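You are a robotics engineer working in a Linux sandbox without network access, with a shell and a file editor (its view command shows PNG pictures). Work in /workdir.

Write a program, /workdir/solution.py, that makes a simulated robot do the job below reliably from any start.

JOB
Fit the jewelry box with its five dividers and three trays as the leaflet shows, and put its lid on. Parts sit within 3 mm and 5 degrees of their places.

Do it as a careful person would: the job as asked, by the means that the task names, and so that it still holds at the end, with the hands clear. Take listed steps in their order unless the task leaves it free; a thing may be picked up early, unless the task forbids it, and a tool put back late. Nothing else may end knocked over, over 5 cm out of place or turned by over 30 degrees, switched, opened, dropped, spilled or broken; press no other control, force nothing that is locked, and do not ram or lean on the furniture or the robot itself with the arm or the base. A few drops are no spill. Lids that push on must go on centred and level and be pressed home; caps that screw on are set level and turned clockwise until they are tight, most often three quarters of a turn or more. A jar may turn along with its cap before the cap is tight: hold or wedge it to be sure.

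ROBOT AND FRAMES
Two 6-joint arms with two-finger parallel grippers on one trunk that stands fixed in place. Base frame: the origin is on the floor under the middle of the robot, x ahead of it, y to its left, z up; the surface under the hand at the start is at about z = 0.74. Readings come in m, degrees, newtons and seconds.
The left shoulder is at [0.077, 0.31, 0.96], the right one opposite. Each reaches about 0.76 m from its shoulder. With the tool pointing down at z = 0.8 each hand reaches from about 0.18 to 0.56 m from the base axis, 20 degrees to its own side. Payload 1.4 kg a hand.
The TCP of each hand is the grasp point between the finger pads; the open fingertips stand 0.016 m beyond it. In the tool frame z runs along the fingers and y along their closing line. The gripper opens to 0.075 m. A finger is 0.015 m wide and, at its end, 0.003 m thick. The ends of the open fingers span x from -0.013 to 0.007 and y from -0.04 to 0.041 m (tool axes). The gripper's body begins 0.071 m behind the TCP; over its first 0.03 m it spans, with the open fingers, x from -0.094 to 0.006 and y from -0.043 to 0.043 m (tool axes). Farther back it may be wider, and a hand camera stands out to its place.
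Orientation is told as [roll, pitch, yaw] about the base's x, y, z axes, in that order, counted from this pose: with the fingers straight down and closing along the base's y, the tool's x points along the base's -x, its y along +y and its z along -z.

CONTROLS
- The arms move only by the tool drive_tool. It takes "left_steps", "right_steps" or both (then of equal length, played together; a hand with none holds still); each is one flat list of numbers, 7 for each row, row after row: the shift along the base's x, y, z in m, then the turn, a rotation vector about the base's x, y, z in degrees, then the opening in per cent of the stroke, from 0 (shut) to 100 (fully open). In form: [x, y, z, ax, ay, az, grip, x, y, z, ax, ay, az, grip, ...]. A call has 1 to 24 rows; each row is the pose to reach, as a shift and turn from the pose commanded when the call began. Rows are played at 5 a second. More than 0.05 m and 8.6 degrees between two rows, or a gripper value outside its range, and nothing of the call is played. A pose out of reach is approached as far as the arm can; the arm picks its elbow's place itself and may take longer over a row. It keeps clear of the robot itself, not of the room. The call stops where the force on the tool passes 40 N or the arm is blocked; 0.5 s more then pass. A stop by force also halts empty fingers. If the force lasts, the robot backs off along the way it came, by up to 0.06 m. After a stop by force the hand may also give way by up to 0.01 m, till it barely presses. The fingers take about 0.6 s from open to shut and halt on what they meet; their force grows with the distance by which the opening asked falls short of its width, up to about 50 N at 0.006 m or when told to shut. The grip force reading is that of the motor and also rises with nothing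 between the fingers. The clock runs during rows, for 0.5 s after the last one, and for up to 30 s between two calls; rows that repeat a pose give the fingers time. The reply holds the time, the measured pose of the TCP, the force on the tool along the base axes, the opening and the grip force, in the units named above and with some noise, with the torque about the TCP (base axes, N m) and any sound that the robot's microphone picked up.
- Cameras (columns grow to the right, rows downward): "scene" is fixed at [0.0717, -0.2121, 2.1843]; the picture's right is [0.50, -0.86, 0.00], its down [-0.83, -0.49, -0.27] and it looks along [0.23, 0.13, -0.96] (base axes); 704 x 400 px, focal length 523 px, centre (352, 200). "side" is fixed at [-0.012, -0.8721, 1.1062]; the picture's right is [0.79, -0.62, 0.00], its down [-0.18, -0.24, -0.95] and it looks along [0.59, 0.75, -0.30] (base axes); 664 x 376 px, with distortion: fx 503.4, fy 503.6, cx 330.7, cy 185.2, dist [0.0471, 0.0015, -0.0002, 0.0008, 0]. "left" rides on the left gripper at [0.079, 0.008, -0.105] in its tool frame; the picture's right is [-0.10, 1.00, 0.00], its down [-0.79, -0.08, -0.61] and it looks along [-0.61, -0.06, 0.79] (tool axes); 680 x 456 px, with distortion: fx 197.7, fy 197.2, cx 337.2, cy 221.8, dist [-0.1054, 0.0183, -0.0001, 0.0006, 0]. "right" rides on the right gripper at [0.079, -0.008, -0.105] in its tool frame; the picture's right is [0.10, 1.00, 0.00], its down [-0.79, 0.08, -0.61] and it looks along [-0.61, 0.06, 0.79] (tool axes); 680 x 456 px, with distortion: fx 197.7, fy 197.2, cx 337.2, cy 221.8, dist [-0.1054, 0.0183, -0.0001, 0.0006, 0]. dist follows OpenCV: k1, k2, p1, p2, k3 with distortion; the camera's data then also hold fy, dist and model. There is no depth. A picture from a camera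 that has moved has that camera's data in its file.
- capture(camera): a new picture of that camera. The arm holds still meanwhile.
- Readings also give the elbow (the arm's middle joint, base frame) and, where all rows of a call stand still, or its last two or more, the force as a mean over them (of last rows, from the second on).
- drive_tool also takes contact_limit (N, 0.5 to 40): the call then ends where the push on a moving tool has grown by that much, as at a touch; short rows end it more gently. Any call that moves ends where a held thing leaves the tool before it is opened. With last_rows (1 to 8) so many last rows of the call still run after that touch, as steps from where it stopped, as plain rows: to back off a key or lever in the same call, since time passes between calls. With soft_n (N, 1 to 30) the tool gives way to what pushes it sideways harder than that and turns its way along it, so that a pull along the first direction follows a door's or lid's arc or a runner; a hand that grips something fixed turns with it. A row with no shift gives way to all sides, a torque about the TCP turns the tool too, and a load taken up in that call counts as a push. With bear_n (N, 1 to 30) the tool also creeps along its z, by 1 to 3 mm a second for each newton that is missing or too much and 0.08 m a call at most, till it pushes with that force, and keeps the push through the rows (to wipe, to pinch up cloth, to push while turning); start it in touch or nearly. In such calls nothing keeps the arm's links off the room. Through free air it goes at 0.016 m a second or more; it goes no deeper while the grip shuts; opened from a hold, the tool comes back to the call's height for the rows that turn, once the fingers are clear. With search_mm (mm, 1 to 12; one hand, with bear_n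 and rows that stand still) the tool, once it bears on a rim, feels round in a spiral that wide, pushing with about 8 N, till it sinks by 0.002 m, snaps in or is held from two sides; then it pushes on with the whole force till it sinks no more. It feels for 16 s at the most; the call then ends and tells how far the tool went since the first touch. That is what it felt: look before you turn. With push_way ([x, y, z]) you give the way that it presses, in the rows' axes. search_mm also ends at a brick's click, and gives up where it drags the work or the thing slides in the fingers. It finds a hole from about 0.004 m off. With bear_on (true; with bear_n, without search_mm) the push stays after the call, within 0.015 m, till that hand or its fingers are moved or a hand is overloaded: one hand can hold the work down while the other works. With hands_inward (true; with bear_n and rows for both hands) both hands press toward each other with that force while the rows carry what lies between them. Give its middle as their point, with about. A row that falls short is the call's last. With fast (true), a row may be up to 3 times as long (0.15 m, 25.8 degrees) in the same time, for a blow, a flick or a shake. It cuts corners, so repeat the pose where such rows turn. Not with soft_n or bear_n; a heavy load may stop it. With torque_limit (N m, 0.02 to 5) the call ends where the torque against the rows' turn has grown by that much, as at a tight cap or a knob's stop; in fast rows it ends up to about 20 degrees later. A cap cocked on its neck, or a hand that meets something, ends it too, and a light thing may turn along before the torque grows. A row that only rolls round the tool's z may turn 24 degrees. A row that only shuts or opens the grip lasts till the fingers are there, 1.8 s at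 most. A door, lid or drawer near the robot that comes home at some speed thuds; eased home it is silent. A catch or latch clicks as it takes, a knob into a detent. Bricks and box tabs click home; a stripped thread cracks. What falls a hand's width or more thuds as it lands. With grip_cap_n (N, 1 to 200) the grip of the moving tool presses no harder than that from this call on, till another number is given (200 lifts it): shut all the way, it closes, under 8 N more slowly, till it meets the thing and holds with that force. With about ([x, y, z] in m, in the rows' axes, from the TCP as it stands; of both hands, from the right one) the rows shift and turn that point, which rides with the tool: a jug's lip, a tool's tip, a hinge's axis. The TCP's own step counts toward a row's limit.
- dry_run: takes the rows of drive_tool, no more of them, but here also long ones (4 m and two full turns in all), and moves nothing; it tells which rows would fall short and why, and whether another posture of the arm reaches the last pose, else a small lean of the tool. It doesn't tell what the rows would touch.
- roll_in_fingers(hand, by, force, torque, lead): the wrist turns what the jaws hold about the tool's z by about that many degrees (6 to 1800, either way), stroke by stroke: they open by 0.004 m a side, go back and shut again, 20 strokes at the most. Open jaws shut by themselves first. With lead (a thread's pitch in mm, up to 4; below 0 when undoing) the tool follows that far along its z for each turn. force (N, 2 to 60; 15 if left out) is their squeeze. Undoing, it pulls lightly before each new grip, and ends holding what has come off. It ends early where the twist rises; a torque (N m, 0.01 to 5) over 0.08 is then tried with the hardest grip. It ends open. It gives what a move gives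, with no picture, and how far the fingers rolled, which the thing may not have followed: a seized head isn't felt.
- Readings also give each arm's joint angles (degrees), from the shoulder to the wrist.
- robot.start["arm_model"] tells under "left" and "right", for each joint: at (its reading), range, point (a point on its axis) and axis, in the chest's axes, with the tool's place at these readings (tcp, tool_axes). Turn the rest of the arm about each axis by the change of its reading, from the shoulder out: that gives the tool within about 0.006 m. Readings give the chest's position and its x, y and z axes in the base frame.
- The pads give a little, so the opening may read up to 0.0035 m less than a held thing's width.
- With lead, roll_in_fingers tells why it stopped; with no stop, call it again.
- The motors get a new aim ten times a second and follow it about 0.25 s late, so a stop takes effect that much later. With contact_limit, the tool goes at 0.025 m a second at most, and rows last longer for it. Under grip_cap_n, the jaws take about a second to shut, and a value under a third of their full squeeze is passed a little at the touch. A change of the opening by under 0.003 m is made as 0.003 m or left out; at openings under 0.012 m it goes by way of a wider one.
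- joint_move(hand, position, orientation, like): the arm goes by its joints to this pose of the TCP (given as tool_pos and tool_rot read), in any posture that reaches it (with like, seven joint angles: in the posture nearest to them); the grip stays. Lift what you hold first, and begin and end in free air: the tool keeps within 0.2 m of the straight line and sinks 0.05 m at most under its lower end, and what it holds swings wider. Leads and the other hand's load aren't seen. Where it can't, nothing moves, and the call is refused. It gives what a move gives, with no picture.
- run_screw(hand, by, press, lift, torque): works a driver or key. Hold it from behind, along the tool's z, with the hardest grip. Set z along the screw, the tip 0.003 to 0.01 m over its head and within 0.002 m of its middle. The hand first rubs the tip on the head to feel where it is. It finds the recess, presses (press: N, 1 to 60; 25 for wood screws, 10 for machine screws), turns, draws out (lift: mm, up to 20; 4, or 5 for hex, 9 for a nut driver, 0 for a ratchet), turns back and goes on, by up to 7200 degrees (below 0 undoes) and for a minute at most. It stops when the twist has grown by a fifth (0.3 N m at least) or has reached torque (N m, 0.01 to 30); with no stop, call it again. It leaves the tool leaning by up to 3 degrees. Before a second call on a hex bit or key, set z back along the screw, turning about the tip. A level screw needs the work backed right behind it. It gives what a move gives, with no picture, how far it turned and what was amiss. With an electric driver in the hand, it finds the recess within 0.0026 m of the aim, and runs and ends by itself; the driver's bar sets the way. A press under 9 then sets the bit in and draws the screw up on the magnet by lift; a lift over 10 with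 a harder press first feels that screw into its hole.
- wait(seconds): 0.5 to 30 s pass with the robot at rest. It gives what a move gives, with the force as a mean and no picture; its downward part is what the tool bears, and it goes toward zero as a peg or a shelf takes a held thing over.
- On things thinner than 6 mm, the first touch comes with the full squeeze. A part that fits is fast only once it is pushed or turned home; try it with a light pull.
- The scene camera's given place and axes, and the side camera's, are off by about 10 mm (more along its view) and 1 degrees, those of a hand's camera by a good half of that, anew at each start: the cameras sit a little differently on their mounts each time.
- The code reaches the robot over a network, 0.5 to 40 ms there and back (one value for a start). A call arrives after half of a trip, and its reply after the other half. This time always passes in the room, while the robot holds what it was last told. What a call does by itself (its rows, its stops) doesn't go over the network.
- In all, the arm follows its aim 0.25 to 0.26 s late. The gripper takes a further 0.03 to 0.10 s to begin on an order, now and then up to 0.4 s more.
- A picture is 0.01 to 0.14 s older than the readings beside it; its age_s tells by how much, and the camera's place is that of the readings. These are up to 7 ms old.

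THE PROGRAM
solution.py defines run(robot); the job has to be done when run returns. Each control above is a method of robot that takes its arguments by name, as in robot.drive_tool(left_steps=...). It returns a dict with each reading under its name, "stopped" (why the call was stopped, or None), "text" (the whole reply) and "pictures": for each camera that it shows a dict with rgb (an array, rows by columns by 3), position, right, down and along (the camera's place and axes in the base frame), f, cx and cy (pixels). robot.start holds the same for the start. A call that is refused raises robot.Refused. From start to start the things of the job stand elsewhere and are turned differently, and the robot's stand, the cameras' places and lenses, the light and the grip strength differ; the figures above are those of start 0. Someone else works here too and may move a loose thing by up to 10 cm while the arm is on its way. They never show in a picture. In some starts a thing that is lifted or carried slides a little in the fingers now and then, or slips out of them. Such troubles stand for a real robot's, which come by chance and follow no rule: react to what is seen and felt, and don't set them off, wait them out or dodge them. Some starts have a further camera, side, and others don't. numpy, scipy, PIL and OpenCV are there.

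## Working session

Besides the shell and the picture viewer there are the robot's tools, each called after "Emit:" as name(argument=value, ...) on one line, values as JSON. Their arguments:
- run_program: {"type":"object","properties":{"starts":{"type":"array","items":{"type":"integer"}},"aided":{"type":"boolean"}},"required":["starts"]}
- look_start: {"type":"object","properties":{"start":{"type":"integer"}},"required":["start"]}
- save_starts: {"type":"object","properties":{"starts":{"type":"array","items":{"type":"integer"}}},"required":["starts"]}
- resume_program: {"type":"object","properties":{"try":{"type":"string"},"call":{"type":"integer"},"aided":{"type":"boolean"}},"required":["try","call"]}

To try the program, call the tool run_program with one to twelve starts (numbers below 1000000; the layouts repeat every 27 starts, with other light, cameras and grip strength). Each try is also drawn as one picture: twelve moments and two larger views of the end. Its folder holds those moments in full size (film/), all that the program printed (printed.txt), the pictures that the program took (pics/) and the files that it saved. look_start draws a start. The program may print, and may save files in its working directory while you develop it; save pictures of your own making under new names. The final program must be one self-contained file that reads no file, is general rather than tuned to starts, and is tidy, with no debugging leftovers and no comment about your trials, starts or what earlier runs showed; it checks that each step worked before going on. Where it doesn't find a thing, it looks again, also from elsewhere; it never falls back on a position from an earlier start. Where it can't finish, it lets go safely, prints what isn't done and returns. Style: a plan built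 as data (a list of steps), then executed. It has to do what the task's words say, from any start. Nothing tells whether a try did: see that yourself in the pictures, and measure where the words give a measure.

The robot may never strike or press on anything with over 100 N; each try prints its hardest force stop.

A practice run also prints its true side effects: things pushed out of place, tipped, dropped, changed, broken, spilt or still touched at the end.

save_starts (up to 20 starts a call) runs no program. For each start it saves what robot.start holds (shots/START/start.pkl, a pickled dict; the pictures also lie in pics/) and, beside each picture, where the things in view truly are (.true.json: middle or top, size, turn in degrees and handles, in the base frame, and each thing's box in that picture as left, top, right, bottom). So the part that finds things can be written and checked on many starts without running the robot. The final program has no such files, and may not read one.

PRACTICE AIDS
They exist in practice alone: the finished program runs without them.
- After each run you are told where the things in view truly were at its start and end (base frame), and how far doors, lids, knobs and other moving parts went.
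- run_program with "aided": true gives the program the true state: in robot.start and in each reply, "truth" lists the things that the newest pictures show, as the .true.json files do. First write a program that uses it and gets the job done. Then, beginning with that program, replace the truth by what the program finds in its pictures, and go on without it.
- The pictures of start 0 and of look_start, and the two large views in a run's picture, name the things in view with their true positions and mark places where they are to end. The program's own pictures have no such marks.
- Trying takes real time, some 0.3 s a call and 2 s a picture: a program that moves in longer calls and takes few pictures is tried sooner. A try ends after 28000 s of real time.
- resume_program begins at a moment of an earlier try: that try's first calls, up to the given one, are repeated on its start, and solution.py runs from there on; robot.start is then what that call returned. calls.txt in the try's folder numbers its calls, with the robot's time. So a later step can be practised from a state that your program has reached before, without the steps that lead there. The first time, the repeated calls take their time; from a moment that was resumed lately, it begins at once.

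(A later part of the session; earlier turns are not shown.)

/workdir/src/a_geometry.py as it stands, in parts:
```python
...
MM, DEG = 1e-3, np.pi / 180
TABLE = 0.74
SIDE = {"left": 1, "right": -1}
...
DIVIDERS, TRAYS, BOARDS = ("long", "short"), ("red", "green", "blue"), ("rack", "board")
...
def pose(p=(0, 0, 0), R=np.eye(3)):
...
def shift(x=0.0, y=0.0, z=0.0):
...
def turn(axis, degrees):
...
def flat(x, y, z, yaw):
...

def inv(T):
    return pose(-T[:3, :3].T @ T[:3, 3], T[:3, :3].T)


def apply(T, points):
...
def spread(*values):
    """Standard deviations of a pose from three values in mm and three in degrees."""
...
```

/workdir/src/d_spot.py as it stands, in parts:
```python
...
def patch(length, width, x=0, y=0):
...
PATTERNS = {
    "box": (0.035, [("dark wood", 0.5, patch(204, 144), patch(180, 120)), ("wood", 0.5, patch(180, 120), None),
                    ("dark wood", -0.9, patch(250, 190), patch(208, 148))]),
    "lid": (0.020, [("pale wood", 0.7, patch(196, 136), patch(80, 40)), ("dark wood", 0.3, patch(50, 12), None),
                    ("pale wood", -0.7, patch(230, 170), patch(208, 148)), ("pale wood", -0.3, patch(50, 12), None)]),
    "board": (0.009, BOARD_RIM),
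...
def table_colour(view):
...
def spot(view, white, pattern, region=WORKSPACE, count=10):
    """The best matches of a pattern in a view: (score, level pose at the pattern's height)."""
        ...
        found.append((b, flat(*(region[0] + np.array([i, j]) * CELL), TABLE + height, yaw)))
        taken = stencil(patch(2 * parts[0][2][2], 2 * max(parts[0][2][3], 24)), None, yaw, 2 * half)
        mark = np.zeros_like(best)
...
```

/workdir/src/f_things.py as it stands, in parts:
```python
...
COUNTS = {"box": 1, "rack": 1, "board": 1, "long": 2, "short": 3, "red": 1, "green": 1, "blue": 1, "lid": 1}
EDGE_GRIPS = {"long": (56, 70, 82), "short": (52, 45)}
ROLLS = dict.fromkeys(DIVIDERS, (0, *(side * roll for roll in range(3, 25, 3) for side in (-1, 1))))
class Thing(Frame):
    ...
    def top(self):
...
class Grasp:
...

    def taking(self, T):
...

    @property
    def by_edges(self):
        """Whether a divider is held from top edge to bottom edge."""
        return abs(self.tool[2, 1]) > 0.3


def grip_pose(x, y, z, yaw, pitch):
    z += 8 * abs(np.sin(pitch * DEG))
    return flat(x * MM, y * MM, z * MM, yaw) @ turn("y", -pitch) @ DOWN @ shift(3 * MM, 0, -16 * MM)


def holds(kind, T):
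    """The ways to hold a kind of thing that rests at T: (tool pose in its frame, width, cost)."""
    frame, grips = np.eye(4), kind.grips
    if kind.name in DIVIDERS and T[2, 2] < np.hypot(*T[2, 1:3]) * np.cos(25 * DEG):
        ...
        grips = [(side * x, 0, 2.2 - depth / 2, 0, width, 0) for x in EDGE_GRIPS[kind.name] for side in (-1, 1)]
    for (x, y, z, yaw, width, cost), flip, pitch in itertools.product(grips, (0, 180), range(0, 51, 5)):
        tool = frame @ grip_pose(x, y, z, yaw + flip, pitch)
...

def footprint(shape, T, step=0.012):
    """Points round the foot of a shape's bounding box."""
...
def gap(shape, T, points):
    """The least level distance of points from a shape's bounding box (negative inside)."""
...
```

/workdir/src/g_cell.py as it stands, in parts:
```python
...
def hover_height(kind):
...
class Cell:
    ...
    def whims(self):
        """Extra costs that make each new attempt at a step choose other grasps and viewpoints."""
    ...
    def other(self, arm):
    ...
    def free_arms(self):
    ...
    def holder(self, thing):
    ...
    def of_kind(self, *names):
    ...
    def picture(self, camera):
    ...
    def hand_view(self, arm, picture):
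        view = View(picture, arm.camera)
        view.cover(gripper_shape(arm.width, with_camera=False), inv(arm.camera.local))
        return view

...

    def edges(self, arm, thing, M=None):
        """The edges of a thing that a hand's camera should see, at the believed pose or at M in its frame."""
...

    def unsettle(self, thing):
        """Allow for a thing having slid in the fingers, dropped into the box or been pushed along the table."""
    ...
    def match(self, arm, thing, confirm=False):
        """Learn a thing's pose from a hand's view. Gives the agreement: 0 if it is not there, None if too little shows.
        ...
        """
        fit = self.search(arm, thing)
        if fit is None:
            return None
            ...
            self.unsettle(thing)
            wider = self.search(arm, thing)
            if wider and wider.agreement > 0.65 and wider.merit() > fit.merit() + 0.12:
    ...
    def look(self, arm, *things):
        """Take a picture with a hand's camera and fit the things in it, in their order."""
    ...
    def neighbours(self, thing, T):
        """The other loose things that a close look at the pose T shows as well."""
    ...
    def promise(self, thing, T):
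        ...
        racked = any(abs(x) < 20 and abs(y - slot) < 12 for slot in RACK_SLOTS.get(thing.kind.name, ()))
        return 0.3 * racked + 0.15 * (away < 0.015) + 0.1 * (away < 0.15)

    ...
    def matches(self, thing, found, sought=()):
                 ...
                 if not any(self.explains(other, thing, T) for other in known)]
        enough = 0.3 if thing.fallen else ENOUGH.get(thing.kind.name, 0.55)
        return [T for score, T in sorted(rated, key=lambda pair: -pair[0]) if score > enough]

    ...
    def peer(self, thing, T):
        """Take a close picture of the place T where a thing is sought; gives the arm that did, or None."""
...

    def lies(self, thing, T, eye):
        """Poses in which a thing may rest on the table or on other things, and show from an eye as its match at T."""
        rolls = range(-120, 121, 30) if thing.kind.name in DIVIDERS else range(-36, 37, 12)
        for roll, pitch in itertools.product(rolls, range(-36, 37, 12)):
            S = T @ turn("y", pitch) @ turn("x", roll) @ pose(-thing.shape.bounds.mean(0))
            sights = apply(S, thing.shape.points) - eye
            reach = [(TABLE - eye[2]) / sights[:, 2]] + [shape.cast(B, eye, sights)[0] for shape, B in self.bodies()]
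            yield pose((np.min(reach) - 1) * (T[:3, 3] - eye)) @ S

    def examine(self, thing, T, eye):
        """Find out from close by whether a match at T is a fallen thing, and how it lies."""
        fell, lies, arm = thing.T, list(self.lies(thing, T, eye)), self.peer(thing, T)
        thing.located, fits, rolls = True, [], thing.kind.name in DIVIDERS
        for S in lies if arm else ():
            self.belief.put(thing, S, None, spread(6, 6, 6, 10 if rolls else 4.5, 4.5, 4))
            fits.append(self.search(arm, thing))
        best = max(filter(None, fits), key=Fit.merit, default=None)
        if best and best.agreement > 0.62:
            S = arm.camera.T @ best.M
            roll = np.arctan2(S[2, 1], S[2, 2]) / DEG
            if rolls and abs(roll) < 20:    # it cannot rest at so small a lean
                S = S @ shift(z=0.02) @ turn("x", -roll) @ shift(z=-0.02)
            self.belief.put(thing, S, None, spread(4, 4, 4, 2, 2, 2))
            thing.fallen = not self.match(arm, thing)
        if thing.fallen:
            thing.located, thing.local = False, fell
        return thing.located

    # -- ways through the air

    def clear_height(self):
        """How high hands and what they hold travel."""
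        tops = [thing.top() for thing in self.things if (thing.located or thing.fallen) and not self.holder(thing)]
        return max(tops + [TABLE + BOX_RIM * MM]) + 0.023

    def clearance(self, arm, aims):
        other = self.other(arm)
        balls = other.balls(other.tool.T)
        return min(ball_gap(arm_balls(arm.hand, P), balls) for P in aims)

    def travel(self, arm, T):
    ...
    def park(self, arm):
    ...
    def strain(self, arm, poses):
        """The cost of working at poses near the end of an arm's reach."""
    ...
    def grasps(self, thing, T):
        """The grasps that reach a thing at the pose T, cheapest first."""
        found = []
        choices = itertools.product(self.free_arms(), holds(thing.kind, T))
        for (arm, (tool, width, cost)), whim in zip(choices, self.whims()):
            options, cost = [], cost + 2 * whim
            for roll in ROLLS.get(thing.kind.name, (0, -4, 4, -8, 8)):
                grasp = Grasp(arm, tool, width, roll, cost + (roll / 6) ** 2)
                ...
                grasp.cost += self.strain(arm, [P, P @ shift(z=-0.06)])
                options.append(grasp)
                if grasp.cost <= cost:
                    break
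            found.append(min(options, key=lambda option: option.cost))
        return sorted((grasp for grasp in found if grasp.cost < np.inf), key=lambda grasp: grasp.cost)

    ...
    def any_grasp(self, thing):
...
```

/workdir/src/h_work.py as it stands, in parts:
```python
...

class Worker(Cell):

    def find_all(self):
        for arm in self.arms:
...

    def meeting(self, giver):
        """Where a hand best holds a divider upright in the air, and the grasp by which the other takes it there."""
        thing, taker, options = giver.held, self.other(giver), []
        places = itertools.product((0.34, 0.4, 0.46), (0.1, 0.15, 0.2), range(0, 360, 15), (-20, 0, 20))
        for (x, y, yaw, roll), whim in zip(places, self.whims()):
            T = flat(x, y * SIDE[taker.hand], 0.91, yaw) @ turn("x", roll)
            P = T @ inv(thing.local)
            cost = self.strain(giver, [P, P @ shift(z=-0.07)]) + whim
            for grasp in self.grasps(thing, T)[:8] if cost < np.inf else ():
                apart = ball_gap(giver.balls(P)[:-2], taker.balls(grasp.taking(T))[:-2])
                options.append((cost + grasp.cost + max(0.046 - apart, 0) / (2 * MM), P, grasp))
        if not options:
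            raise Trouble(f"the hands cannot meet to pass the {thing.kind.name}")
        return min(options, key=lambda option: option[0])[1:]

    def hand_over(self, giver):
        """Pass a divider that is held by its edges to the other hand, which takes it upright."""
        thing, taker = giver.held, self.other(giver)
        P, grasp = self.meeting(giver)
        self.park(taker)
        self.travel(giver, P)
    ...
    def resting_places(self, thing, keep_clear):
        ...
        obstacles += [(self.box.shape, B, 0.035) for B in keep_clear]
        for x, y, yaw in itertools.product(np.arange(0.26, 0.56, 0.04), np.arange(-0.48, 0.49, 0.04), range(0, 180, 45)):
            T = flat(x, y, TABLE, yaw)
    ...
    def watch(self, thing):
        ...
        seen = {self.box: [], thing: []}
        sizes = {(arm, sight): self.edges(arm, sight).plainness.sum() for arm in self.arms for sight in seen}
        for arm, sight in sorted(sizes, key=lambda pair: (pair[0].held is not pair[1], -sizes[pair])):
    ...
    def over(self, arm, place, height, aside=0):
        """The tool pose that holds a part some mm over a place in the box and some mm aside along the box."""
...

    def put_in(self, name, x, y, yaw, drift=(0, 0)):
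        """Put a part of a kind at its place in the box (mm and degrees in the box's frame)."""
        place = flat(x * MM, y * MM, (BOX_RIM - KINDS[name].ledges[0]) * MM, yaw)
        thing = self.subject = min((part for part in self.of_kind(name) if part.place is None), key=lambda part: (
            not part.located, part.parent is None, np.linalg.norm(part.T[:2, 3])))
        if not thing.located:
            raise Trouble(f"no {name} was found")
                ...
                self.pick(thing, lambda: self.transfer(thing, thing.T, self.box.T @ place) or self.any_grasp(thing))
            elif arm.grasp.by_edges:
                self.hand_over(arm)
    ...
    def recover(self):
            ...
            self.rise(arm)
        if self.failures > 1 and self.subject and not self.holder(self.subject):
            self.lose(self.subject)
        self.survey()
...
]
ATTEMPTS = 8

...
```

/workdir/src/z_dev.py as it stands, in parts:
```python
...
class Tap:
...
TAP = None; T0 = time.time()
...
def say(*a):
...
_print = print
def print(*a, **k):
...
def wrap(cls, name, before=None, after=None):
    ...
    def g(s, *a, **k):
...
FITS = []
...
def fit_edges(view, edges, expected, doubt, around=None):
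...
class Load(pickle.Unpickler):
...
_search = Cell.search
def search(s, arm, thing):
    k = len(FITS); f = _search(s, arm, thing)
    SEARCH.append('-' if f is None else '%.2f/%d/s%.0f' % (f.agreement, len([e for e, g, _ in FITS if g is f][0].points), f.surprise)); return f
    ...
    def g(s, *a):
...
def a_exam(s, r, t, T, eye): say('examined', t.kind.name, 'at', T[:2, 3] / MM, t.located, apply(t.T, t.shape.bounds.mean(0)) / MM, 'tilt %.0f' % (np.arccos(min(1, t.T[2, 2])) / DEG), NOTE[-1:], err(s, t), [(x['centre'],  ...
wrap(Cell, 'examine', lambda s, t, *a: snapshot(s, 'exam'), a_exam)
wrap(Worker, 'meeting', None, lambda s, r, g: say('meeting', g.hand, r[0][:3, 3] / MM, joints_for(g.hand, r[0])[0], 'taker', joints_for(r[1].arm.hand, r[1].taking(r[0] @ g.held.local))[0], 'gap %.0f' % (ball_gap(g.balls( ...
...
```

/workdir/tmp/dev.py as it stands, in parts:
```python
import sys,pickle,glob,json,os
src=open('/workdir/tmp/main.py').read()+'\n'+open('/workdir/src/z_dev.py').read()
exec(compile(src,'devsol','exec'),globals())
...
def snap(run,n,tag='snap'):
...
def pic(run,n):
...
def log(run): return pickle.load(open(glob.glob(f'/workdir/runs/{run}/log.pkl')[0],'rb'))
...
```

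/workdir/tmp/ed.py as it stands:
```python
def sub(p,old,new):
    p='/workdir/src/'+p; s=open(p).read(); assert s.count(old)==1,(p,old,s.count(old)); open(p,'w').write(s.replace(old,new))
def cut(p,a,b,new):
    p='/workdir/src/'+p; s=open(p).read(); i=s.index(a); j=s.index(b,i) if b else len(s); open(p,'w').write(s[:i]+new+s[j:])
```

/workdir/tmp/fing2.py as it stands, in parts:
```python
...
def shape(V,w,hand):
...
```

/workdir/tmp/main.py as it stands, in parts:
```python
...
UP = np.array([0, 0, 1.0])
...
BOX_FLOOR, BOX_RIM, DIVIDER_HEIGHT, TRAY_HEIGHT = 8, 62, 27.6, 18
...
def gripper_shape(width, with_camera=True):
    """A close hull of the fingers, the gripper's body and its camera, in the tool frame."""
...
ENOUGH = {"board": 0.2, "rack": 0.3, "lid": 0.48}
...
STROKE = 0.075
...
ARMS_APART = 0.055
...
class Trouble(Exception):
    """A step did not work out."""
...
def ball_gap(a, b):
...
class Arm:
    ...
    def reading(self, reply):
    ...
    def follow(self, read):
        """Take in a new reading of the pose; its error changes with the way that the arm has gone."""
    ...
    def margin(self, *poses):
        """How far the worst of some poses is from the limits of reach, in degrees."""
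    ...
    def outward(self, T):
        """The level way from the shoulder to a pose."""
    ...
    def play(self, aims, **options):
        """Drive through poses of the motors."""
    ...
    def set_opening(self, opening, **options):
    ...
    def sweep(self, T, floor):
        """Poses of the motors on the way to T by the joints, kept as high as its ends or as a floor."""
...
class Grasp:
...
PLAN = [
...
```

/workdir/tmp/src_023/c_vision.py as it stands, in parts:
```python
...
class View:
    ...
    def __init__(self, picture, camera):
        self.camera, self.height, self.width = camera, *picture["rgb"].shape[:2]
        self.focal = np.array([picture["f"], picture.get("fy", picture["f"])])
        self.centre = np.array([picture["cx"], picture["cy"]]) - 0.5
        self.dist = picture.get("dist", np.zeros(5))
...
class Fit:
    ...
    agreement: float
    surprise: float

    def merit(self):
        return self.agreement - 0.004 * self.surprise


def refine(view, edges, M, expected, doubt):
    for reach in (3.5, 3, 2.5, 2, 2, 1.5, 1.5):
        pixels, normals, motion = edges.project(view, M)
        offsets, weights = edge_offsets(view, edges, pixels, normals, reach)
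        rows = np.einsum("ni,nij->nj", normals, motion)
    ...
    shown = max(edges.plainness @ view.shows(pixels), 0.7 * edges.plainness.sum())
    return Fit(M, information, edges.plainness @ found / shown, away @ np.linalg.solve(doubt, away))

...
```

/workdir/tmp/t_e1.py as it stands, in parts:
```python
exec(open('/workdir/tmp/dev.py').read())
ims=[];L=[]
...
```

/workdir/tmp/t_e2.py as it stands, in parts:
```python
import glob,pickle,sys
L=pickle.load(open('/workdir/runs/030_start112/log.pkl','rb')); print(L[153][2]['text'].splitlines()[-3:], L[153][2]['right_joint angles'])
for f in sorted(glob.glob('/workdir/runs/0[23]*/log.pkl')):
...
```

```bash
cd /workdir && cp -r src tmp/src_029 && python - <<'EOF'
exec(open('/workdir/tmp/ed.py').read())
sub('a_geometry.py','''def inv(T):''','''def roll_of(T):
    return np.arctan2(T[2, 1], T[2, 2]) / DEG


def inv(T):''')
sub('c_vision.py','''    surprise: float

    def merit(self):
        return self.agreement - 0.004 * self.surprise
''','''    surprise: float
    extent: float   # how many edge samples it rests on

    def merit(self):
        return self.agreement - 0.004 * self.surprise

    def evidence(self):
        """How much it speaks for its pose, against one that shows other edges."""
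        return self.extent * (self.merit() - 0.6)
''')
sub('c_vision.py','edges.plainness @ found / shown, away @ np.linalg.solve(doubt, away))','edges.plainness @ found / shown, away @ np.linalg.solve(doubt, away), shown)')
sub('c_vision.py','''        self.camera, self.height, self.width = camera, *picture["rgb"].shape[:2]
''','''        self.camera, self.height, self.width = camera, *picture["rgb"].shape[:2]
        self.intruders = []     # (shape, frame) of the other hand
''')
sub('d_spot.py','patch(2 * parts[0][2][2], 2 * max(parts[0][2][3], 24)), None, yaw, 2 * half)','patch(1.3 * parts[0][2][2], 2 * max(parts[0][2][3], 24)), None, yaw, 2 * half)')
cut('f_things.py','''    @property
    def by_edges''','def grip_pose','''    @property
    def upright(self):
        """Whether the fingers reach down over the thing from its top."""
        return self.tool[2, 2] < -0.6 and not self.by_edges

    @property
    def by_edges(self):
        """Whether a divider is held from top edge to bottom edge."""
        return abs(self.tool[2, 1]) > 0.3


''')
cut('f_things.py','''    frame, grips = np.eye(4), kind.grips''','''    for (x, y, z, yaw''','''    frame, grips, roll = np.eye(4), kind.grips, roll_of(T)
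    if kind.name in DIVIDERS and abs(roll) > 30:
        # One that has tipped over is taken across, near an end, so that the other hand can take its middle.
        frame = shift(z=DIVIDER_HEIGHT / 2 * MM) @ turn("x", -roll if abs(roll) < 150 else 180)
        _, width, depth = np.ptp(apply(inv(frame), kind.shape.corners), axis=0) / MM
        z = 2.2 - depth / 2 if abs(roll) < 150 else -2
        grips = [(side * x, 0, z, 0, width, 0) for x in END_GRIPS[kind.name] for side in (-1, 1)]
''')
sub('f_things.py','EDGE_GRIPS = {','END_GRIPS = {')
sub('g_cell.py','''        view = View(picture, arm.camera)
        view.cover(gripper_shape(arm.width, with_camera=False), inv(arm.camera.local))
''','''        view, other = View(picture, arm.camera), self.other(arm)
        view.cover(gripper_shape(arm.width, with_camera=False), inv(arm.camera.local))
        view.intruders = [(gripper_shape(other.width), other.tool)]
''')
cut('g_cell.py','''    def edges(self, arm, thing, M=None):''','''    def unsettle''','''    def edges(self, view, thing, M=None):
        """The edges of a thing that a view should show, at the believed pose or at M in its camera's frame."""
        bodies = self.bodies() + [(shape, frame.T) for shape, frame in view.intruders]
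        return visible_edges(view, view.camera.T if M is None else thing.T @ inv(M), thing.shape, thing.T, bodies)

    def search(self, view, thing, rounds=4):
        """The best fit of a thing in a view within the doubt of its pose; None if too little would show."""
        expected, doubt = inv(view.camera.T) @ thing.T, self.belief.doubt(thing, view.camera)
        fits = []
        for around in (False, True, False, True)[:rounds]:
            M = fits[-1].M if around else expected
            edges = self.edges(view, thing, M)
            if len(edges.points) < 24:
                break
            fits.append(fit_edges(view, edges, expected, doubt, M if around else None))
            if fits[-1].agreement > 0.75 and (around or np.linalg.norm(fits[-1].M[:3, 3] - M[:3, 3]) < 4 * MM):
                break
        return max(fits[1::2] or fits, key=Fit.merit, default=None)

''')
sub('g_cell.py','        fit = self.search(arm, thing)\n','        fit = self.search(arm.view, thing)\n')
sub('g_cell.py','wider = self.search(arm, thing)','wider = self.search(arm.view, thing)')
sub('h_work.py','self.edges(arm, sight)','self.edges(arm.view, sight)')
sub('g_cell.py','return 0.3 * racked + 0.15 * (away < 0.015) + 0.1 * (away < 0.15)','return 0.3 * racked + 0.1 * (away < 0.015) + 0.15 * (away < 0.15) - 0.2 * (abs(T[1, 3]) > 0.58)')
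cut('g_cell.py','''    def lies(self, thing, T, eye):''','''    # -- ways through the air''','''    def lies(self, thing, T, eye):
        """Poses in which a thing may rest on the table or on other things, and show from an eye as its match at T."""
        sight = (T[:3, 3] - eye) / (T[2, 3] - eye[2])
        by_box = gap(self.box.shape, self.box.T, footprint(thing.shape, T)) < 0.01
        pitches = range(-36, 37, 12) if by_box else (-12, 0, 12)
        rolls = range(0, 360, 30) if thing.kind.name in DIVIDERS else pitches
        for roll, pitch, height in itertools.product(rolls, pitches, (0.007, 0.035, 0.06)[:1 + 2 * by_box]):
            S = T @ turn("y", pitch) @ turn("x", roll) @ pose(-thing.shape.bounds.mean(0))
            heights = apply(S, thing.shape.points)[:, 2]
            if height + np.ptp(heights) / 2 < 0.09:
                yield pose(sight * (TABLE + height - heights.min())) @ S

    def weigh(self, thing, S, views):
        """Fit a thing near the pose S to some views in turn: their evidence, the least agreement and the pose."""
        self.belief.put(thing, S, None, spread(4, 4, 4, 8, 3, 3))
        fits = {}
        for view in (*views, views[0]):
            fit = self.search(view, thing)
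            if fit:
                fits[view] = fit
                self.belief.learn(thing, view.camera, fit.M, fit.information)
            self.belief.loosen(thing, spread(2, 2, 2, 1, 1, 1))
        return sum(map(Fit.evidence, fits.values())), min((fit.agreement for fit in fits.values()), default=0), thing.T

    def likeliest(self, thing, lies, views):
        """Where some views agree that a thing lies, near one of several poses; None if they do not."""
        verdicts = []
        for first, view in enumerate(views):
            fits = []
            for S in lies:
                self.belief.put(thing, S, None, np.zeros(6))
                self.belief.loosen(thing, spread(6, 6, 9, 0, 0, 0), pose(S[:3, 3]))
                self.belief.loosen(thing, spread(0, 0, 0, 10 if thing.kind.name in DIVIDERS else 4.5, 4.5, 4))
                fits.append(self.search(view, thing, rounds=1))
            for fit in sorted(filter(None, fits), key=Fit.evidence)[-6:]:
                verdicts.append(self.weigh(thing, view.camera.T @ fit.M, views[first:] + views[:first]))
        evidence, agreement, S = max(verdicts, key=lambda verdict: verdict[0], default=(0, 0, None))
        return S if evidence > 20 and agreement > 0.6 else None

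    def examine(self, thing, T, eye):
        """Look at a match at T from both sides, to find out whether it is a fallen thing and how that lies."""
        fell, views, last = thing.T, [], None
        for side in (-1, 1):
            arm = self.peer(thing, T @ shift(y=0.065 * side))
            if arm:
                last, arm.view.camera = arm, Frame(arm.camera.T)
                views.append(arm.view)
        thing.located = True
        S = self.likeliest(thing, list(self.lies(thing, T, eye)), views)
        if S is not None:
            self.belief.put(thing, S, None, spread(3, 3, 3, 2, 2, 2))
            thing.fallen = self.look(last, thing)[thing] == 0
        if thing.fallen:
            thing.located, thing.local = False, fell
        return thing.located

''')
sub('g_cell.py','''        choices = itertools.product(self.free_arms(), holds(thing.kind, T))
        for (arm, (tool, width, cost)), whim in zip(choices, self.whims()):
            options, cost = [], cost + 2 * whim
''','''        choices = itertools.product(self.free_arms(), holds(thing.kind, np.eye(4) if self.holder(thing) else T))
        for (arm, (tool, width, cost)), whim in zip(choices, self.whims()):
            cost += 2 * whim
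''')
sub('g_cell.py','''                options.append(grasp)
                if grasp.cost <= cost:
                    break
            found.append(min(options, key=lambda option: option.cost))
''','''                found.append(grasp)
                if grasp.cost <= cost and not (is_askew(T) and thing.parent is None):
                    break
''')
sub('f_things.py','''def footprint(shape''','''def is_askew(T):
    return T[2, 2] < np.cos(12 * DEG)


def footprint(shape''')
cut('h_work.py','''    def meeting(self, giver):''','''        thing, taker = giver.held, self.other(giver)
        P, grasp''','''    def meeting(self, giver):
        """Where a hand best holds a divider in the air, and the grasp by which the other takes it from its top."""
        thing, taker, options = giver.held, self.other(giver), []
        sides, rolls = ((0.1, 0.15, 0.2), (-20, 0, 20)) if giver.grasp.by_edges else ((-0.05, 0, 0.05), (-100, -80, 80, 100))
        places = itertools.product((0.34, 0.4, 0.46), sides, range(0, 360, 15), rolls)
        for (x, y, yaw, roll), whim in zip(places, self.whims()):
            T = flat(x, y * SIDE[taker.hand], 0.92, yaw) @ turn("x", roll)
            P = T @ inv(thing.local)
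            cost = self.strain(giver, [P, P @ shift(z=-0.07)]) + whim
            for grasp in self.grasps(thing, T)[:8] if cost < np.inf else ():
                balls = giver.balls(P)[:-2], taker.balls(grasp.taking(T))[:-2]
                low = max(self.clear_height() - 0.02 - (ball[:, 2] - ball[:, 3]).min() for ball in balls)
                options.append((cost + grasp.cost + max(0.046 - ball_gap(*balls), low, 0) / (2 * MM), P, grasp))
        if not options:
            raise Trouble(f"the hands cannot meet to pass the {thing.kind.name}")
        return min(options, key=lambda option: option[0])[1:]

    def hand_over(self, giver):
        """Pass a divider that had tipped over to the other hand, which takes it the right way up."""
''')
sub('h_work.py','elif arm.grasp.by_edges:','elif not arm.grasp.upright:')
sub('h_work.py','np.arange(0.26, 0.56, 0.04)','np.arange(0.3, 0.56, 0.04)')
sub('h_work.py','''        thing = self.subject = min((part for part in self.of_kind(name) if part.place is None), key=lambda part: (
            not part.located, part.parent is None, np.linalg.norm(part.T[:2, 3])))
''','''        thing = self.subject = min((part for part in self.of_kind(name) if part.place is None), key=self.precedence)
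''')
sub('h_work.py','''    def put_in(self''','''    def precedence(self, part):
        """Of like parts, one in a hand goes first, then one astray in the box, then the nearest that can be taken."""
        if not part.located or self.holder(part):
            return 0 if part.located else 9
        astray = gap(self.box.shape, self.box.T, footprint(part.shape, part.T)) < 0
        return np.linalg.norm(part.T[:2, 3]) + (0 if astray else 2 if self.any_grasp(part) else 4)

    def put_in(self''')
sub('h_work.py','''        if self.failures > 1 and self.subject and not self.holder(self.subject):
''','''        if self.subject and not self.holder(self.subject) and (self.failures > 1 or is_askew(self.subject.T)):
''')
sub('h_work.py','ATTEMPTS = 8','ATTEMPTS = 12')
sub('z_dev.py','''def search(s, arm, thing):
    k = len(FITS); f = _search(s, arm, thing)''','''def search(s, view, thing, **k):
    f = _search(s, view, thing, **k)''')
sub('z_dev.py',"""wrap(Cell, 'examine', lambda""","""VERDICTS = []
wrap(Cell, 'weigh', None, lambda s, r, *a: VERDICTS.append(r))
def a_likely(s, r, t, lies, views):
    say('verdicts', len(lies), len(views), ' '.join('%.0f/%.2f(r%.0f p%.0f z%.0f)' % (e, a, roll_of(S), np.arcsin(S[2, 0]) / DEG, apply(S, t.shape.bounds.mean(0))[2] / MM) for e, a, S in sorted(VERDICTS, key=lambda v: -v[0])[:7])); VERDICTS.clear(); FITS.clear()
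wrap(Cell, 'likeliest', None, a_likely)
wrap(Cell, 'examine', lambda""")
EOF
python build.py && cat > tmp/t_e3.py <<'EOF'
# single-view test of lies/likeliest on old runs
exec(open('/workdir/tmp/dev.py').read())
import re
for run,n in [a.split(':') for a in sys.argv[1:]]:
    n=int(n); run='030_start'+run
    line=[l for l in open(f'/workdir/runs/{run}/say.txt') if l.startswith(f'#{n} examined')][0]
    k=max(int(x[-8:-4]) for x in glob.glob(f'/workdir/runs/{run}/snap/exam_*') if int(x[-8:-4])<n)
    s=snap(run,n); p=pic(run,n); arm=[a for a in s.arms if a.hand==p['name']][0]
    arm.follow(arm.reading(TAP.wait())); arm.view=s.hand_view(arm,p); t=[t for t in s.things if t.fallen][0]
    xy=np.array(re.search(r'at \[(.*?)\]',line).group(1).split(),float)*MM
    ks=max(j for j in range(k+1) if j and log(run)[j-1][1].get('camera')=='scene'); v=View(pic(run,ks),s.scene)
    T=min((T for _,T in spot(v,table_colour(v),PATTERNS[t.kind.name])),key=lambda T:np.linalg.norm(T[:2,3]-xy))
    for o in [s.box]+s.neighbours(t,T): s.match(arm,o)
    arm.view.camera=Frame(arm.camera.T); t.located=True; t0=time.time()
    s.likeliest(t,list(s.lies(t,T,s.scene.T[:3,3])),[arm.view])
    _print('   ',run,n,'%.0f s'%(time.time()-t0),'truth',line[line.rindex('[(['):].strip())
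EOF
(python tmp/t_e3.py 115:310 113:406 114:80 115:335 > tmp/o1.txt 2>&1 &  python tmp/t_e3.py 114:133 114:149 114:300 114:329 112:492 112:526 112:366 > tmp/o2.txt 2>&1; wait); cat tmp/o1.txt tmp/o2.txt
```

```text
1886 lines
#0 verdicts 208 1 10/1.00(r92 p-6 z760) 10/0.98(r94 p-9 z769) 10/1.00(r89 p-1 z748) 6/0.79(r-79 p9 z768) 5/0.76(r-83 p2 z774) 5/0.79(r-87 p-0 z761)
    030_start115 310 42 s truth [([0.463, 0.207, 0.743], 90), ([0.5, 0.389, 0.763], 10), ([0.548, 0.388, 0.763], 10)]
#0 verdicts 208 1 54/0.97(r-2 p26 z789) 54/0.98(r-1 p23 z787) 53/0.98(r-3 p29 z793) 44/1.00(r-24 p35 z787) 41/0.98(r-22 p25 z785) 40/0.96(r158 p26 z786)
    030_start113 406 39 s truth [([0.416, -0.006, 0.762], 0), ([0.406, 0.04, 0.789], 26), ([0.497, 0.351, 0.763], 0)]
#0 verdicts 36 1 39/0.99(r-1 p-0 z763) 31/0.81(r111 p2 z758) 31/0.80(r112 p1 z758) 15/0.70(r101 p1 z758) 15/0.70(r101 p1 z758) 15/0.70(r101 p1 z758)
    030_start114 80 16 s truth [([0.574, 0.31, 0.758], 112), ([0.6, 0.322, 0.763], 0)]
#0 verdicts 36 1 9/0.86(r-39 p5 z762) 9/0.78(r-80 p-4 z762) 9/0.76(r-82 p3 z756) 7/0.84(r-39 p-1 z754) 5/0.79(r142 p-6 z760) -1/0.63(r-39 p-7 z768)
    030_start115 335 9 s truth [([0.463, 0.207, 0.743], 90), ([0.5, 0.389, 0.763], 10), ([0.548, 0.388, 0.763], 10)]
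#0 verdicts 36 1 43/0.95(r177 p4 z768) 38/0.90(r177 p-4 z765) 38/1.00(r178 p-3 z758) 37/1.00(r177 p-3 z759) 37/1.00(r176 p-3 z759) 32/0.92(r-25 p-10 z771)
    030_start114 133 12 s truth [([0.576, 0.307, 0.763], 180), ([0.6, 0.322, 0.763], 0)]
#0 verdicts 36 1 37/0.93(r178 p2 z764) 37/0.94(r178 p-2 z763) 37/0.94(r178 p-4 z762) 35/0.92(r178 p-1 z763) 34/0.98(r-31 p-1 z764) 29/0.90(r-32 p-9 z766)
    030_start114 149 9 s truth [([0.576, 0.307, 0.763], 180), ([0.6, 0.322, 0.763], 0)]
#0 verdicts 168 1 49/0.97(r54 p24 z796) 36/0.90(r41 p25 z796) 34/0.89(r47 p24 z795) 21/0.92(r-23 p-41 z788) 18/0.87(r156 p-40 z783) 17/0.93(r150 p7 z771)
    030_start114 300 47 s truth [([0.4, 0.01, 0.762], 180), ([0.439, 0.05, 0.797], 46)]
#0 verdicts 168 1 64/0.97(r5 p23 z796) 64/0.97(r5 p23 z796) 51/0.90(r5 p18 z802) 44/0.86(r8 p10 z791) 42/0.85(r-175 p16 z804) 32/0.93(r155 p20 z797)
    030_start114 329 32 s truth [([0.406, 0.011, 0.762], 180), ([0.44, 0.049, 0.798], 24)]
#0 verdicts 36 1 14/0.93(r-28 p-5 z754) 10/0.81(r-83 p-5 z757) 10/0.80(r-84 p-1 z749) 10/0.79(r97 p-5 z753) 9/0.77(r96 p-0 z748) 8/0.75(r-82 p6 z760)
    030_start112 492 6 s truth [([0.353, 0.005, 0.762], 0), ([0.446, 0.226, 0.763], 0), ([0.498, 0.298, 0.763], 0)]
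#0 verdicts 36 1 29/1.00(r93 p-1 z753) 19/1.00(r91 p2 z748) 18/1.00(r87 p-5 z761) 18/1.00(r88 p-1 z753) 17/1.00(r88 p0 z751) 11/0.86(r-91 p-2 z756)
    030_start112 526 5 s truth [([0.353, 0.005, 0.762], 0), ([0.364, 0.249, 0.752], 90), ([0.498, 0.298, 0.763], 0)]
#0 verdicts 36 1 40/1.00(r-1 p-3 z772) 40/1.00(r-1 p-3 z772) 40/1.00(r-0 p-1 z772) 19/1.00(r-16 p9 z776) 19/1.00(r-16 p-9 z775) 18/1.00(r-16 p0 z772)
    030_start112 366 4 s truth [([0.409, 0.3, 0.773], 0), ([0.451, 0.302, 0.763], 0), ([0.498, 0.298, 0.763], 0)]
```

```bash
cd /workdir && python - <<'EOF'
exec(open('/workdir/tmp/ed.py').read())
sub('c_vision.py','away @ np.linalg.solve(doubt, away), shown)','away @ np.linalg.solve(doubt, away), len(found))')
sub('c_vision.py','extent: float ','extent: int ')
sub('g_cell.py','''            for fit in sorted(filter(None, fits), key=Fit.evidence)[-6:]:
                verdicts.append(self.weigh(thing, view.camera.T @ fit.M, views[first:] + views[:first]))
        evidence, agreement, S = max(verdicts, key=lambda verdict: verdict[0], default=(0, 0, None))
        return S if evidence > 20 and agreement > 0.6 else None
''','''            fits = [fit for fit in fits if fit and self.is_vacant(thing, view.camera.T @ fit.M)]
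            for fit in sorted(fits, key=Fit.evidence)[-6:]:
                verdicts.append(self.weigh(thing, view.camera.T @ fit.M, views[first:] + views[:first]))
        verdicts = [(evidence, S) for evidence, agreement, S in verdicts if agreement > 0.6 and self.is_vacant(thing, S)]
        return max([(20 * len(views), None)] + verdicts, key=lambda verdict: verdict[0])[1]
''')
sub('g_cell.py','''    def weigh(self''','''    def is_vacant(self, thing, S):
        """Whether a thing at the pose S would lie mostly outside the table and all other things."""
        cores = apply(S, (thing.shape.lo + thing.shape.hi) / 2)
        sunk = [shape.depth(apply(inv(B), cores)).max(1) > 0 for shape, B in self.bodies(but=thing)]
        return np.any(sunk + [cores[:, 2] < TABLE - 3 * MM], axis=0).mean() < 0.45

    def weigh(self''')
EOF
cat > tmp/x_drop.py <<'EOF'
DROP = os.environ.get('DROP', 'long,short').split(',')
_seat = Worker.seat; DROPPED = set(); RNG = np.random.default_rng()
def seat(s, arm, place, drift):
    t = arm.held
    if t.kind.name in DROP and t not in DROPPED and RNG.random() < 0.75:
        DROPPED.add(t)
        goal = s.box.T @ shift(z=hover_height(t.kind)) @ place @ inv(t.local)
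        aims = arm.sweep(goal, s.clear_height())
        k = int(RNG.uniform(0.0, 1.0) ** 2 * len(aims))
        if s.clearance(arm, aims) < ARMS_APART: s.park(s.other(arm))
        if k: arm.play(aims[:k])
        P = arm.tool.T @ turn('x', RNG.uniform(-12, 12)) @ turn('y', RNG.uniform(-10, 10))
        if arm.margin(P) > 1: arm.glide(P)
        say('DROP', t.kind.name, k, 'of', len(aims), 'at', t.T[:3, 3] / MM)
        arm.set_opening(min(arm.width + 0.012, STROKE)); arm.draw(0.03 * UP - 0.02 * arm.outward(arm.tool.T), 0.02); arm.set_opening(0)
        raise Trouble('dropped on purpose')
    DROPPED.add(t)
    return _seat(s, arm, place, drift)
Worker.seat = seat
if DROP == ['long', 'short']: del PLAN[7:]
EOF
python build.py && (python tmp/t_e3.py 115:310 114:80 115:335 > tmp/o1.txt 2>&1 &  python tmp/t_e3.py 114:133 114:149 112:492 112:526 > tmp/o2.txt 2>&1; wait); cat tmp/o1.txt tmp/o2.txt
cat > tmp/t_meet2.py <<'EOF'
exec(open('/workdir/tmp/dev.py').read())
s=snap('030_start114',200+3)
giver=s.arms[0]; t=giver.held; print(t.kind.name)
for name in ('long','short'):
  for hand in (0,1):
    for a in s.arms: a.held=None
    t=s.of_kind(name)[0]; giver=s.arms[hand]; H=list(holds(t.kind,turn('x',180)))
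    for tool,w,c in [h for h in H if h[2]<1][::3][:3]:
        giver.held=t; t.parent=giver.tool; t.local=inv(tool); giver.grasp=Grasp(giver,tool,w,0,c); t0=time.time()
        try: P,g=s.meeting(giver); _print('   ',name,(tool[:3,3]/MM).round(),giver.grasp.upright,g.upright,'roll %.0f'%roll_of(P@t.local),g.roll,'%.1f'%g.cost,'%.0f s'%(time.time()-t0))
        except Trouble as e: _print(name,hand,e)
    t.parent=None
EOF
python tmp/t_meet2.py
```

```text
1893 lines
#0 verdicts 208 1 38/1.00(r92 p-6 z760) 37/1.00(r89 p-1 z748) 36/0.98(r94 p-9 z769) 18/0.79(r-79 p9 z768) 16/0.79(r-87 p-0 z761) 15/0.76(r-83 p2 z774)
    030_start115 310 39 s truth [([0.463, 0.207, 0.743], 90), ([0.5, 0.389, 0.763], 10), ([0.548, 0.388, 0.763], 10)]
#0 verdicts 36 1 66/0.82(r111 p1 z758) 64/0.81(r112 p2 z758) 64/0.81(r112 p1 z758) 63/0.81(r112 p1 z758) 34/0.71(r101 p2 z759) 29/0.70(r101 p1 z758)
    030_start114 80 13 s truth [([0.574, 0.31, 0.758], 112), ([0.6, 0.322, 0.763], 0)]
#0 verdicts 36 1 42/0.81(r-11 p6 z758) 41/0.86(r-39 p5 z761) 37/0.77(r-82 p3 z756) 36/0.80(r142 p-6 z766) 35/0.85(r-39 p-7 z761) 34/0.85(r-39 p-0 z754)
    030_start115 335 11 s truth [([0.463, 0.207, 0.743], 90), ([0.5, 0.389, 0.763], 10), ([0.548, 0.388, 0.763], 10)]
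#0 verdicts 36 1 93/0.95(r177 p4 z768) 80/1.00(r178 p-3 z758) 79/1.00(r177 p-3 z759) 78/1.00(r176 p-3 z759) 77/0.99(r178 p-3 z758) 73/0.86(r177 p-7 z768)
    030_start114 133 13 s truth [([0.576, 0.307, 0.763], 180), ([0.6, 0.322, 0.763], 0)]
#0 verdicts 36 1 84/0.96(r178 p-2 z763) 83/0.94(r178 p-4 z762) 83/0.94(r178 p-2 z763) 82/0.92(r178 p2 z764) 81/0.92(r178 p-1 z763) 55/0.81(r-2 p5 z766)
    030_start114 149 10 s truth [([0.576, 0.307, 0.763], 180), ([0.6, 0.322, 0.763], 0)]
#0 verdicts 36 1 44/0.82(r-82 p0 z757) 43/0.82(r-83 p0 z754) 39/0.78(r-81 p6 z764) 38/0.77(r96 p-0 z748) 33/0.75(r-82 p6 z760) 32/0.74(r-84 p0 z749)
    030_start112 492 11 s truth [([0.353, 0.005, 0.762], 0), ([0.446, 0.226, 0.763], 0), ([0.498, 0.298, 0.763], 0)]
#0 verdicts 36 1 58/1.00(r93 p-1 z753) 35/1.00(r87 p-5 z761) 34/1.00(r88 p-1 z753) 34/1.00(r90 p2 z748) 25/0.87(r-96 p2 z749) 23/0.86(r-92 p-2 z756)
    030_start112 526 5 s truth [([0.353, 0.005, 0.762], 0), ([0.364, 0.249, 0.752], 90), ([0.498, 0.298, 0.763], 0)]Traceback (most recent call last):
  File "/workdir/tmp/t_meet2.py", line 2, in <module>
    s=snap('030_start114',200+3)
  File "<string>", line 10, in snap
IndexError: list index out of range
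```

```bash
cd /workdir && python - <<'EOF'
exec(open('/workdir/tmp/ed.py').read())
sub('c_vision.py','self.merit() - 0.6)','self.merit() - 0.67)')
sub('g_cell.py','[(20 * len(views), None)]','[(15 * len(views), None)]')
sub('g_cell.py','if agreement > 0.6 and self.is_vacant','if agreement > 0.65 and self.is_vacant')
sub('g_cell.py','''        return 0.3 * racked + 0.1 * (away < 0.015) + 0.15 * (away < 0.15) - 0.2 * (abs(T[1, 3]) > 0.58)
''','''        near = 0.15 * (away < 0.015) + (0.35 if thing.fallen else 0.1) * (away < 0.15)
        return near + 0.3 * racked - 0.2 * (abs(T[1, 3]) > 0.58)
''')
sub('g_cell.py','enough = 0.3 if thing.fallen else ENOUGH.get(thing.kind.name, 0.55)\n        return [T for score, T in sorted(rated, key=lambda pair: -pair[0]) if score > enough]','return [T for score, T in sorted(rated, key=lambda pair: -pair[0]) if score > ENOUGH.get(thing.kind.name, 0.55)]')
EOF
python build.py; ls runs/030_start114/snap | grep seat | head -2; sed -i "s/s=snap('030_start114',200+3)/s=snap('030_start114',204,'seat')/" tmp/t_meet2.py; python tmp/t_meet2.py
```

```text
1893 lines
seat_0067.pkl
seat_0204.pkl
long
#0 meeting left [513.   50.2 920. ] [ 9.8 52.7 78.9  4.3 14.  44.9] taker [ 20.1  53.7 104.7 -70.7  25.   92.9] gap 86
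    long [-53.  -0.  -0.] False True roll -100 9 2.5 6 s
#0 meeting left [408.8 -13.5 920. ] [ 32.3  26.4 143.3 -66.2  48.1 -99.1] taker [ 13.8  49.9 113.1 -73.2  23.5  94.4] gap 92
    long [53. -0. -0.] False True roll -100 9 5.6 5 s
#0 meeting left [527.   50.2 920. ] [ 9.6 55.8 72.7  8.2 13.8 44.1] taker [ 20.1  53.7 104.7 -70.7  25.   92.9] gap 91
    long [-67.  -0.  -0.] False True roll -100 9 2.5 5 s
#0 meeting right [451.1 -63.9 920. ] [  9.6  35.2 120.2 -42.5  26.5  69.3] taker [ 23.2  42.3 124.7 -71.7  32.8  89.7] gap 107
    long [-53.  -0.  -0.] False True roll 100 -12 7.3 6 s
#0 meeting right [453.  -50.2 920. ] [ 11.1  41.5 101.3 -10.4  14.9  48.6] taker [ 26.3  39.  133.6 -77.   21.5 -96.1] gap 104
    long [53. -0. -0.] False True roll -100 12 5.4 5 s
#0 meeting right [464.7 -67.5 920. ] [  8.8  37.  116.5 -39.9  25.7  68.5] taker [ 23.2  42.3 124.7 -71.7  32.8  89.7] gap 111
    long [-67.  -0.  -0.] False True roll 100 -12 7.3 5 s
#0 meeting left [449.   50.2 920. ] [ 11.2  40.8 102.7 -11.3  15.   48.8] taker [ 22.7  43.9 121.7 -71.2  27.6  87. ] gap 88
    short [-49.  -0.  -0.] False True roll -100 12 4.2 5 s
#0 meeting left [412.6 -12.5 920. ] [ 31.8  26.7 142.6 -65.7  47.6 -99.3] taker [ 13.4  50.  113.  -73.2  23.1  94.4] gap 94
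    short [49. -0. -0.] False True roll -100 9 5.6 6 s
#0 meeting left [442.   50.2 920. ] [ 11.4  39.7 104.9 -12.9  15.1  49.3] taker [ 22.7  43.9 121.7 -71.2  27.6  87. ] gap 86
    short [-42.  -0.  -0.] False True roll -100 12 4.2 7 s
#0 meeting right [447.3 -62.9 920. ] [  9.9  34.8 121.2 -43.3  26.7  69.5] taker [ 22.8  42.4 124.8 -71.8  32.4  89.6] gap 109
    short [-49.  -0.  -0.] False True roll 100 -12 7.3 6 s
#0 meeting right [449.  -50.2 920. ] [ 11.2  40.8 102.7 -11.3  15.   48.8] taker [ 25.9  39.  133.9 -77.1  21.1 -96.2] gap 106
    short [49. -0. -0.] False True roll -100 12 5.8 5 s
#0 meeting right [440.5 -61.1 920. ] [ 10.3  33.9 123.  -44.5  27.1  69.9] taker [ 22.8  42.4 124.8 -71.8  32.4  89.6] gap 107
    short [-42.  -0.  -0.] False True roll 100 -12 7.3 5 s
```

```bash
cd /workdir && python - <<'EOF'
exec(open('/workdir/tmp/ed.py').read())
cut('h_work.py','''        sides, rolls = (''','''            P = T @ inv(thing.local)
            cost''','''        by_edges = giver.grasp.by_edges
        rolls = (-20, 0, 20) if by_edges else (-120, -105, -90, 90, 105, 120)
        places = itertools.product((0.34, 0.4, 0.46), (0.1, 0.15, 0.2) if by_edges else (-0.08, 0, 0.08),
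                                   (0.92,) if by_edges else (0.92, 1.0), range(0, 360, 15), rolls)
        for (x, y, z, yaw, roll), whim in zip(places, self.whims()):
            T = flat(x, y * SIDE[taker.hand], z, yaw) @ turn("x", roll)
''')
sub('h_work.py','''                options.append((cost + grasp.cost + max(0.046 - ball_gap(*balls), low, 0) / (2 * MM), P, grasp))
''','''                cramped = max(0.046 - ball_gap(*balls), low, 0) / (2 * MM)
                options.append((cost + grasp.cost + abs(grasp.roll) / 2 + cramped, P, grasp))
''')
EOF
python build.py; sed -i 's/\[::3\]\[:3\]/[::3][:2]/' tmp/t_meet2.py; python tmp/t_meet2.py
```

```text
1896 lines
long
#0 meeting left [ 513.   -79.8 1000. ] [ 23.2  56.   73.1 -39.   23.2  90. ] taker [  4.   25.1 130.7 -65.9  29.   90. ] gap 108
    long [-53.  -0.  -0.] False True roll -90 0 3.3 44 s
#0 meeting left [ 347.     0.2 1000. ] [ 28.8  12.3 151.2 -73.5  28.8 -90. ] taker [ 16.1  27.9 125.8 -63.8  21.1  90. ] gap 106
    long [53. -0. -0.] False True roll -90 0 1.5 41 s
#0 meeting right [ 513.    79.8 1000. ] [ 23.2  56.   73.1 -39.   23.2  90. ] taker [  4.   25.1 130.7 -65.9  29.   90. ] gap 108
    long [-53.  -0.  -0.] False True roll 90 0 3.3 26 s
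#0 meeting right [ 288.9   66.1 1000. ] [ 40.2  16.  145.7 -71.7  25.2 -90. ] taker [  5.7   8.6 156.4 -75.   25.7  90. ] gap 106
    long [53. -0. -0.] False True roll 90 0 0.7 23 s
#0 meeting left [ 509.   -79.8 1000. ] [ 23.4  55.2  74.7 -39.8  23.4  90. ] taker [  3.5  25.1 130.8 -65.9  28.5  90. ] gap 110
    short [-49.  -0.  -0.] False True roll -90 0 3.3 24 s
#0 meeting left [ 411.   -79.8 1000. ] [ 34.8  27.1 127.4 -64.4  34.8 -90. ] taker [  3.5  25.1 130.8 -65.9  28.5  90. ] gap 95
    short [49. -0. -0.] False True roll -90 0 3.3 25 s
#0 meeting right [ 509.    79.8 1000. ] [ 23.4  55.2  74.7 -39.8  23.4  90. ] taker [  3.5  25.1 130.8 -65.9  28.5  90. ] gap 110
    short [-49.  -0.  -0.] False True roll 90 0 3.3 25 s
#0 meeting right [ 292.7   67.1 1000. ] [ 39.9  16.5 144.9 -71.4  24.9 -90. ] taker [  5.1   8.4 156.6 -75.   25.1  90. ] gap 108
    short [49. -0. -0.] False True roll 90 0 1.1 25 s
```

```bash
cd /workdir && python - <<'EOF'
exec(open('/workdir/tmp/ed.py').read())
cut('h_work.py','''        by_edges = giver.grasp.by_edges
''','''            P = T @ inv(thing.local)
            cost''','''        sides, z, rolls = MEETINGS[giver.grasp.by_edges]
        places = itertools.product((0.34, 0.4, 0.46), sides, range(0, 360, 15), rolls)
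        for (x, y, yaw, roll), whim in zip(places, self.whims()):
            T = flat(x, y * SIDE[taker.hand], z, yaw) @ turn("x", roll)
''')
sub('h_work.py','''

class Worker(Cell):''','''
# Where hands may pass a divider that is held by its edges, or else upside down: y toward the taker, z, its roll.
MEETINGS = {True: ((0.1, 0.15, 0.2), 0.92, (-20, 0, 20)), False: ((-0.08, 0, 0.08), 1.0, (-105, -90, 90, 105))}


class Worker(Cell):''')
EOF
python build.py; python build.py dev tmp/x_drop.py
```

```text
1897 lines
2052 lines
```

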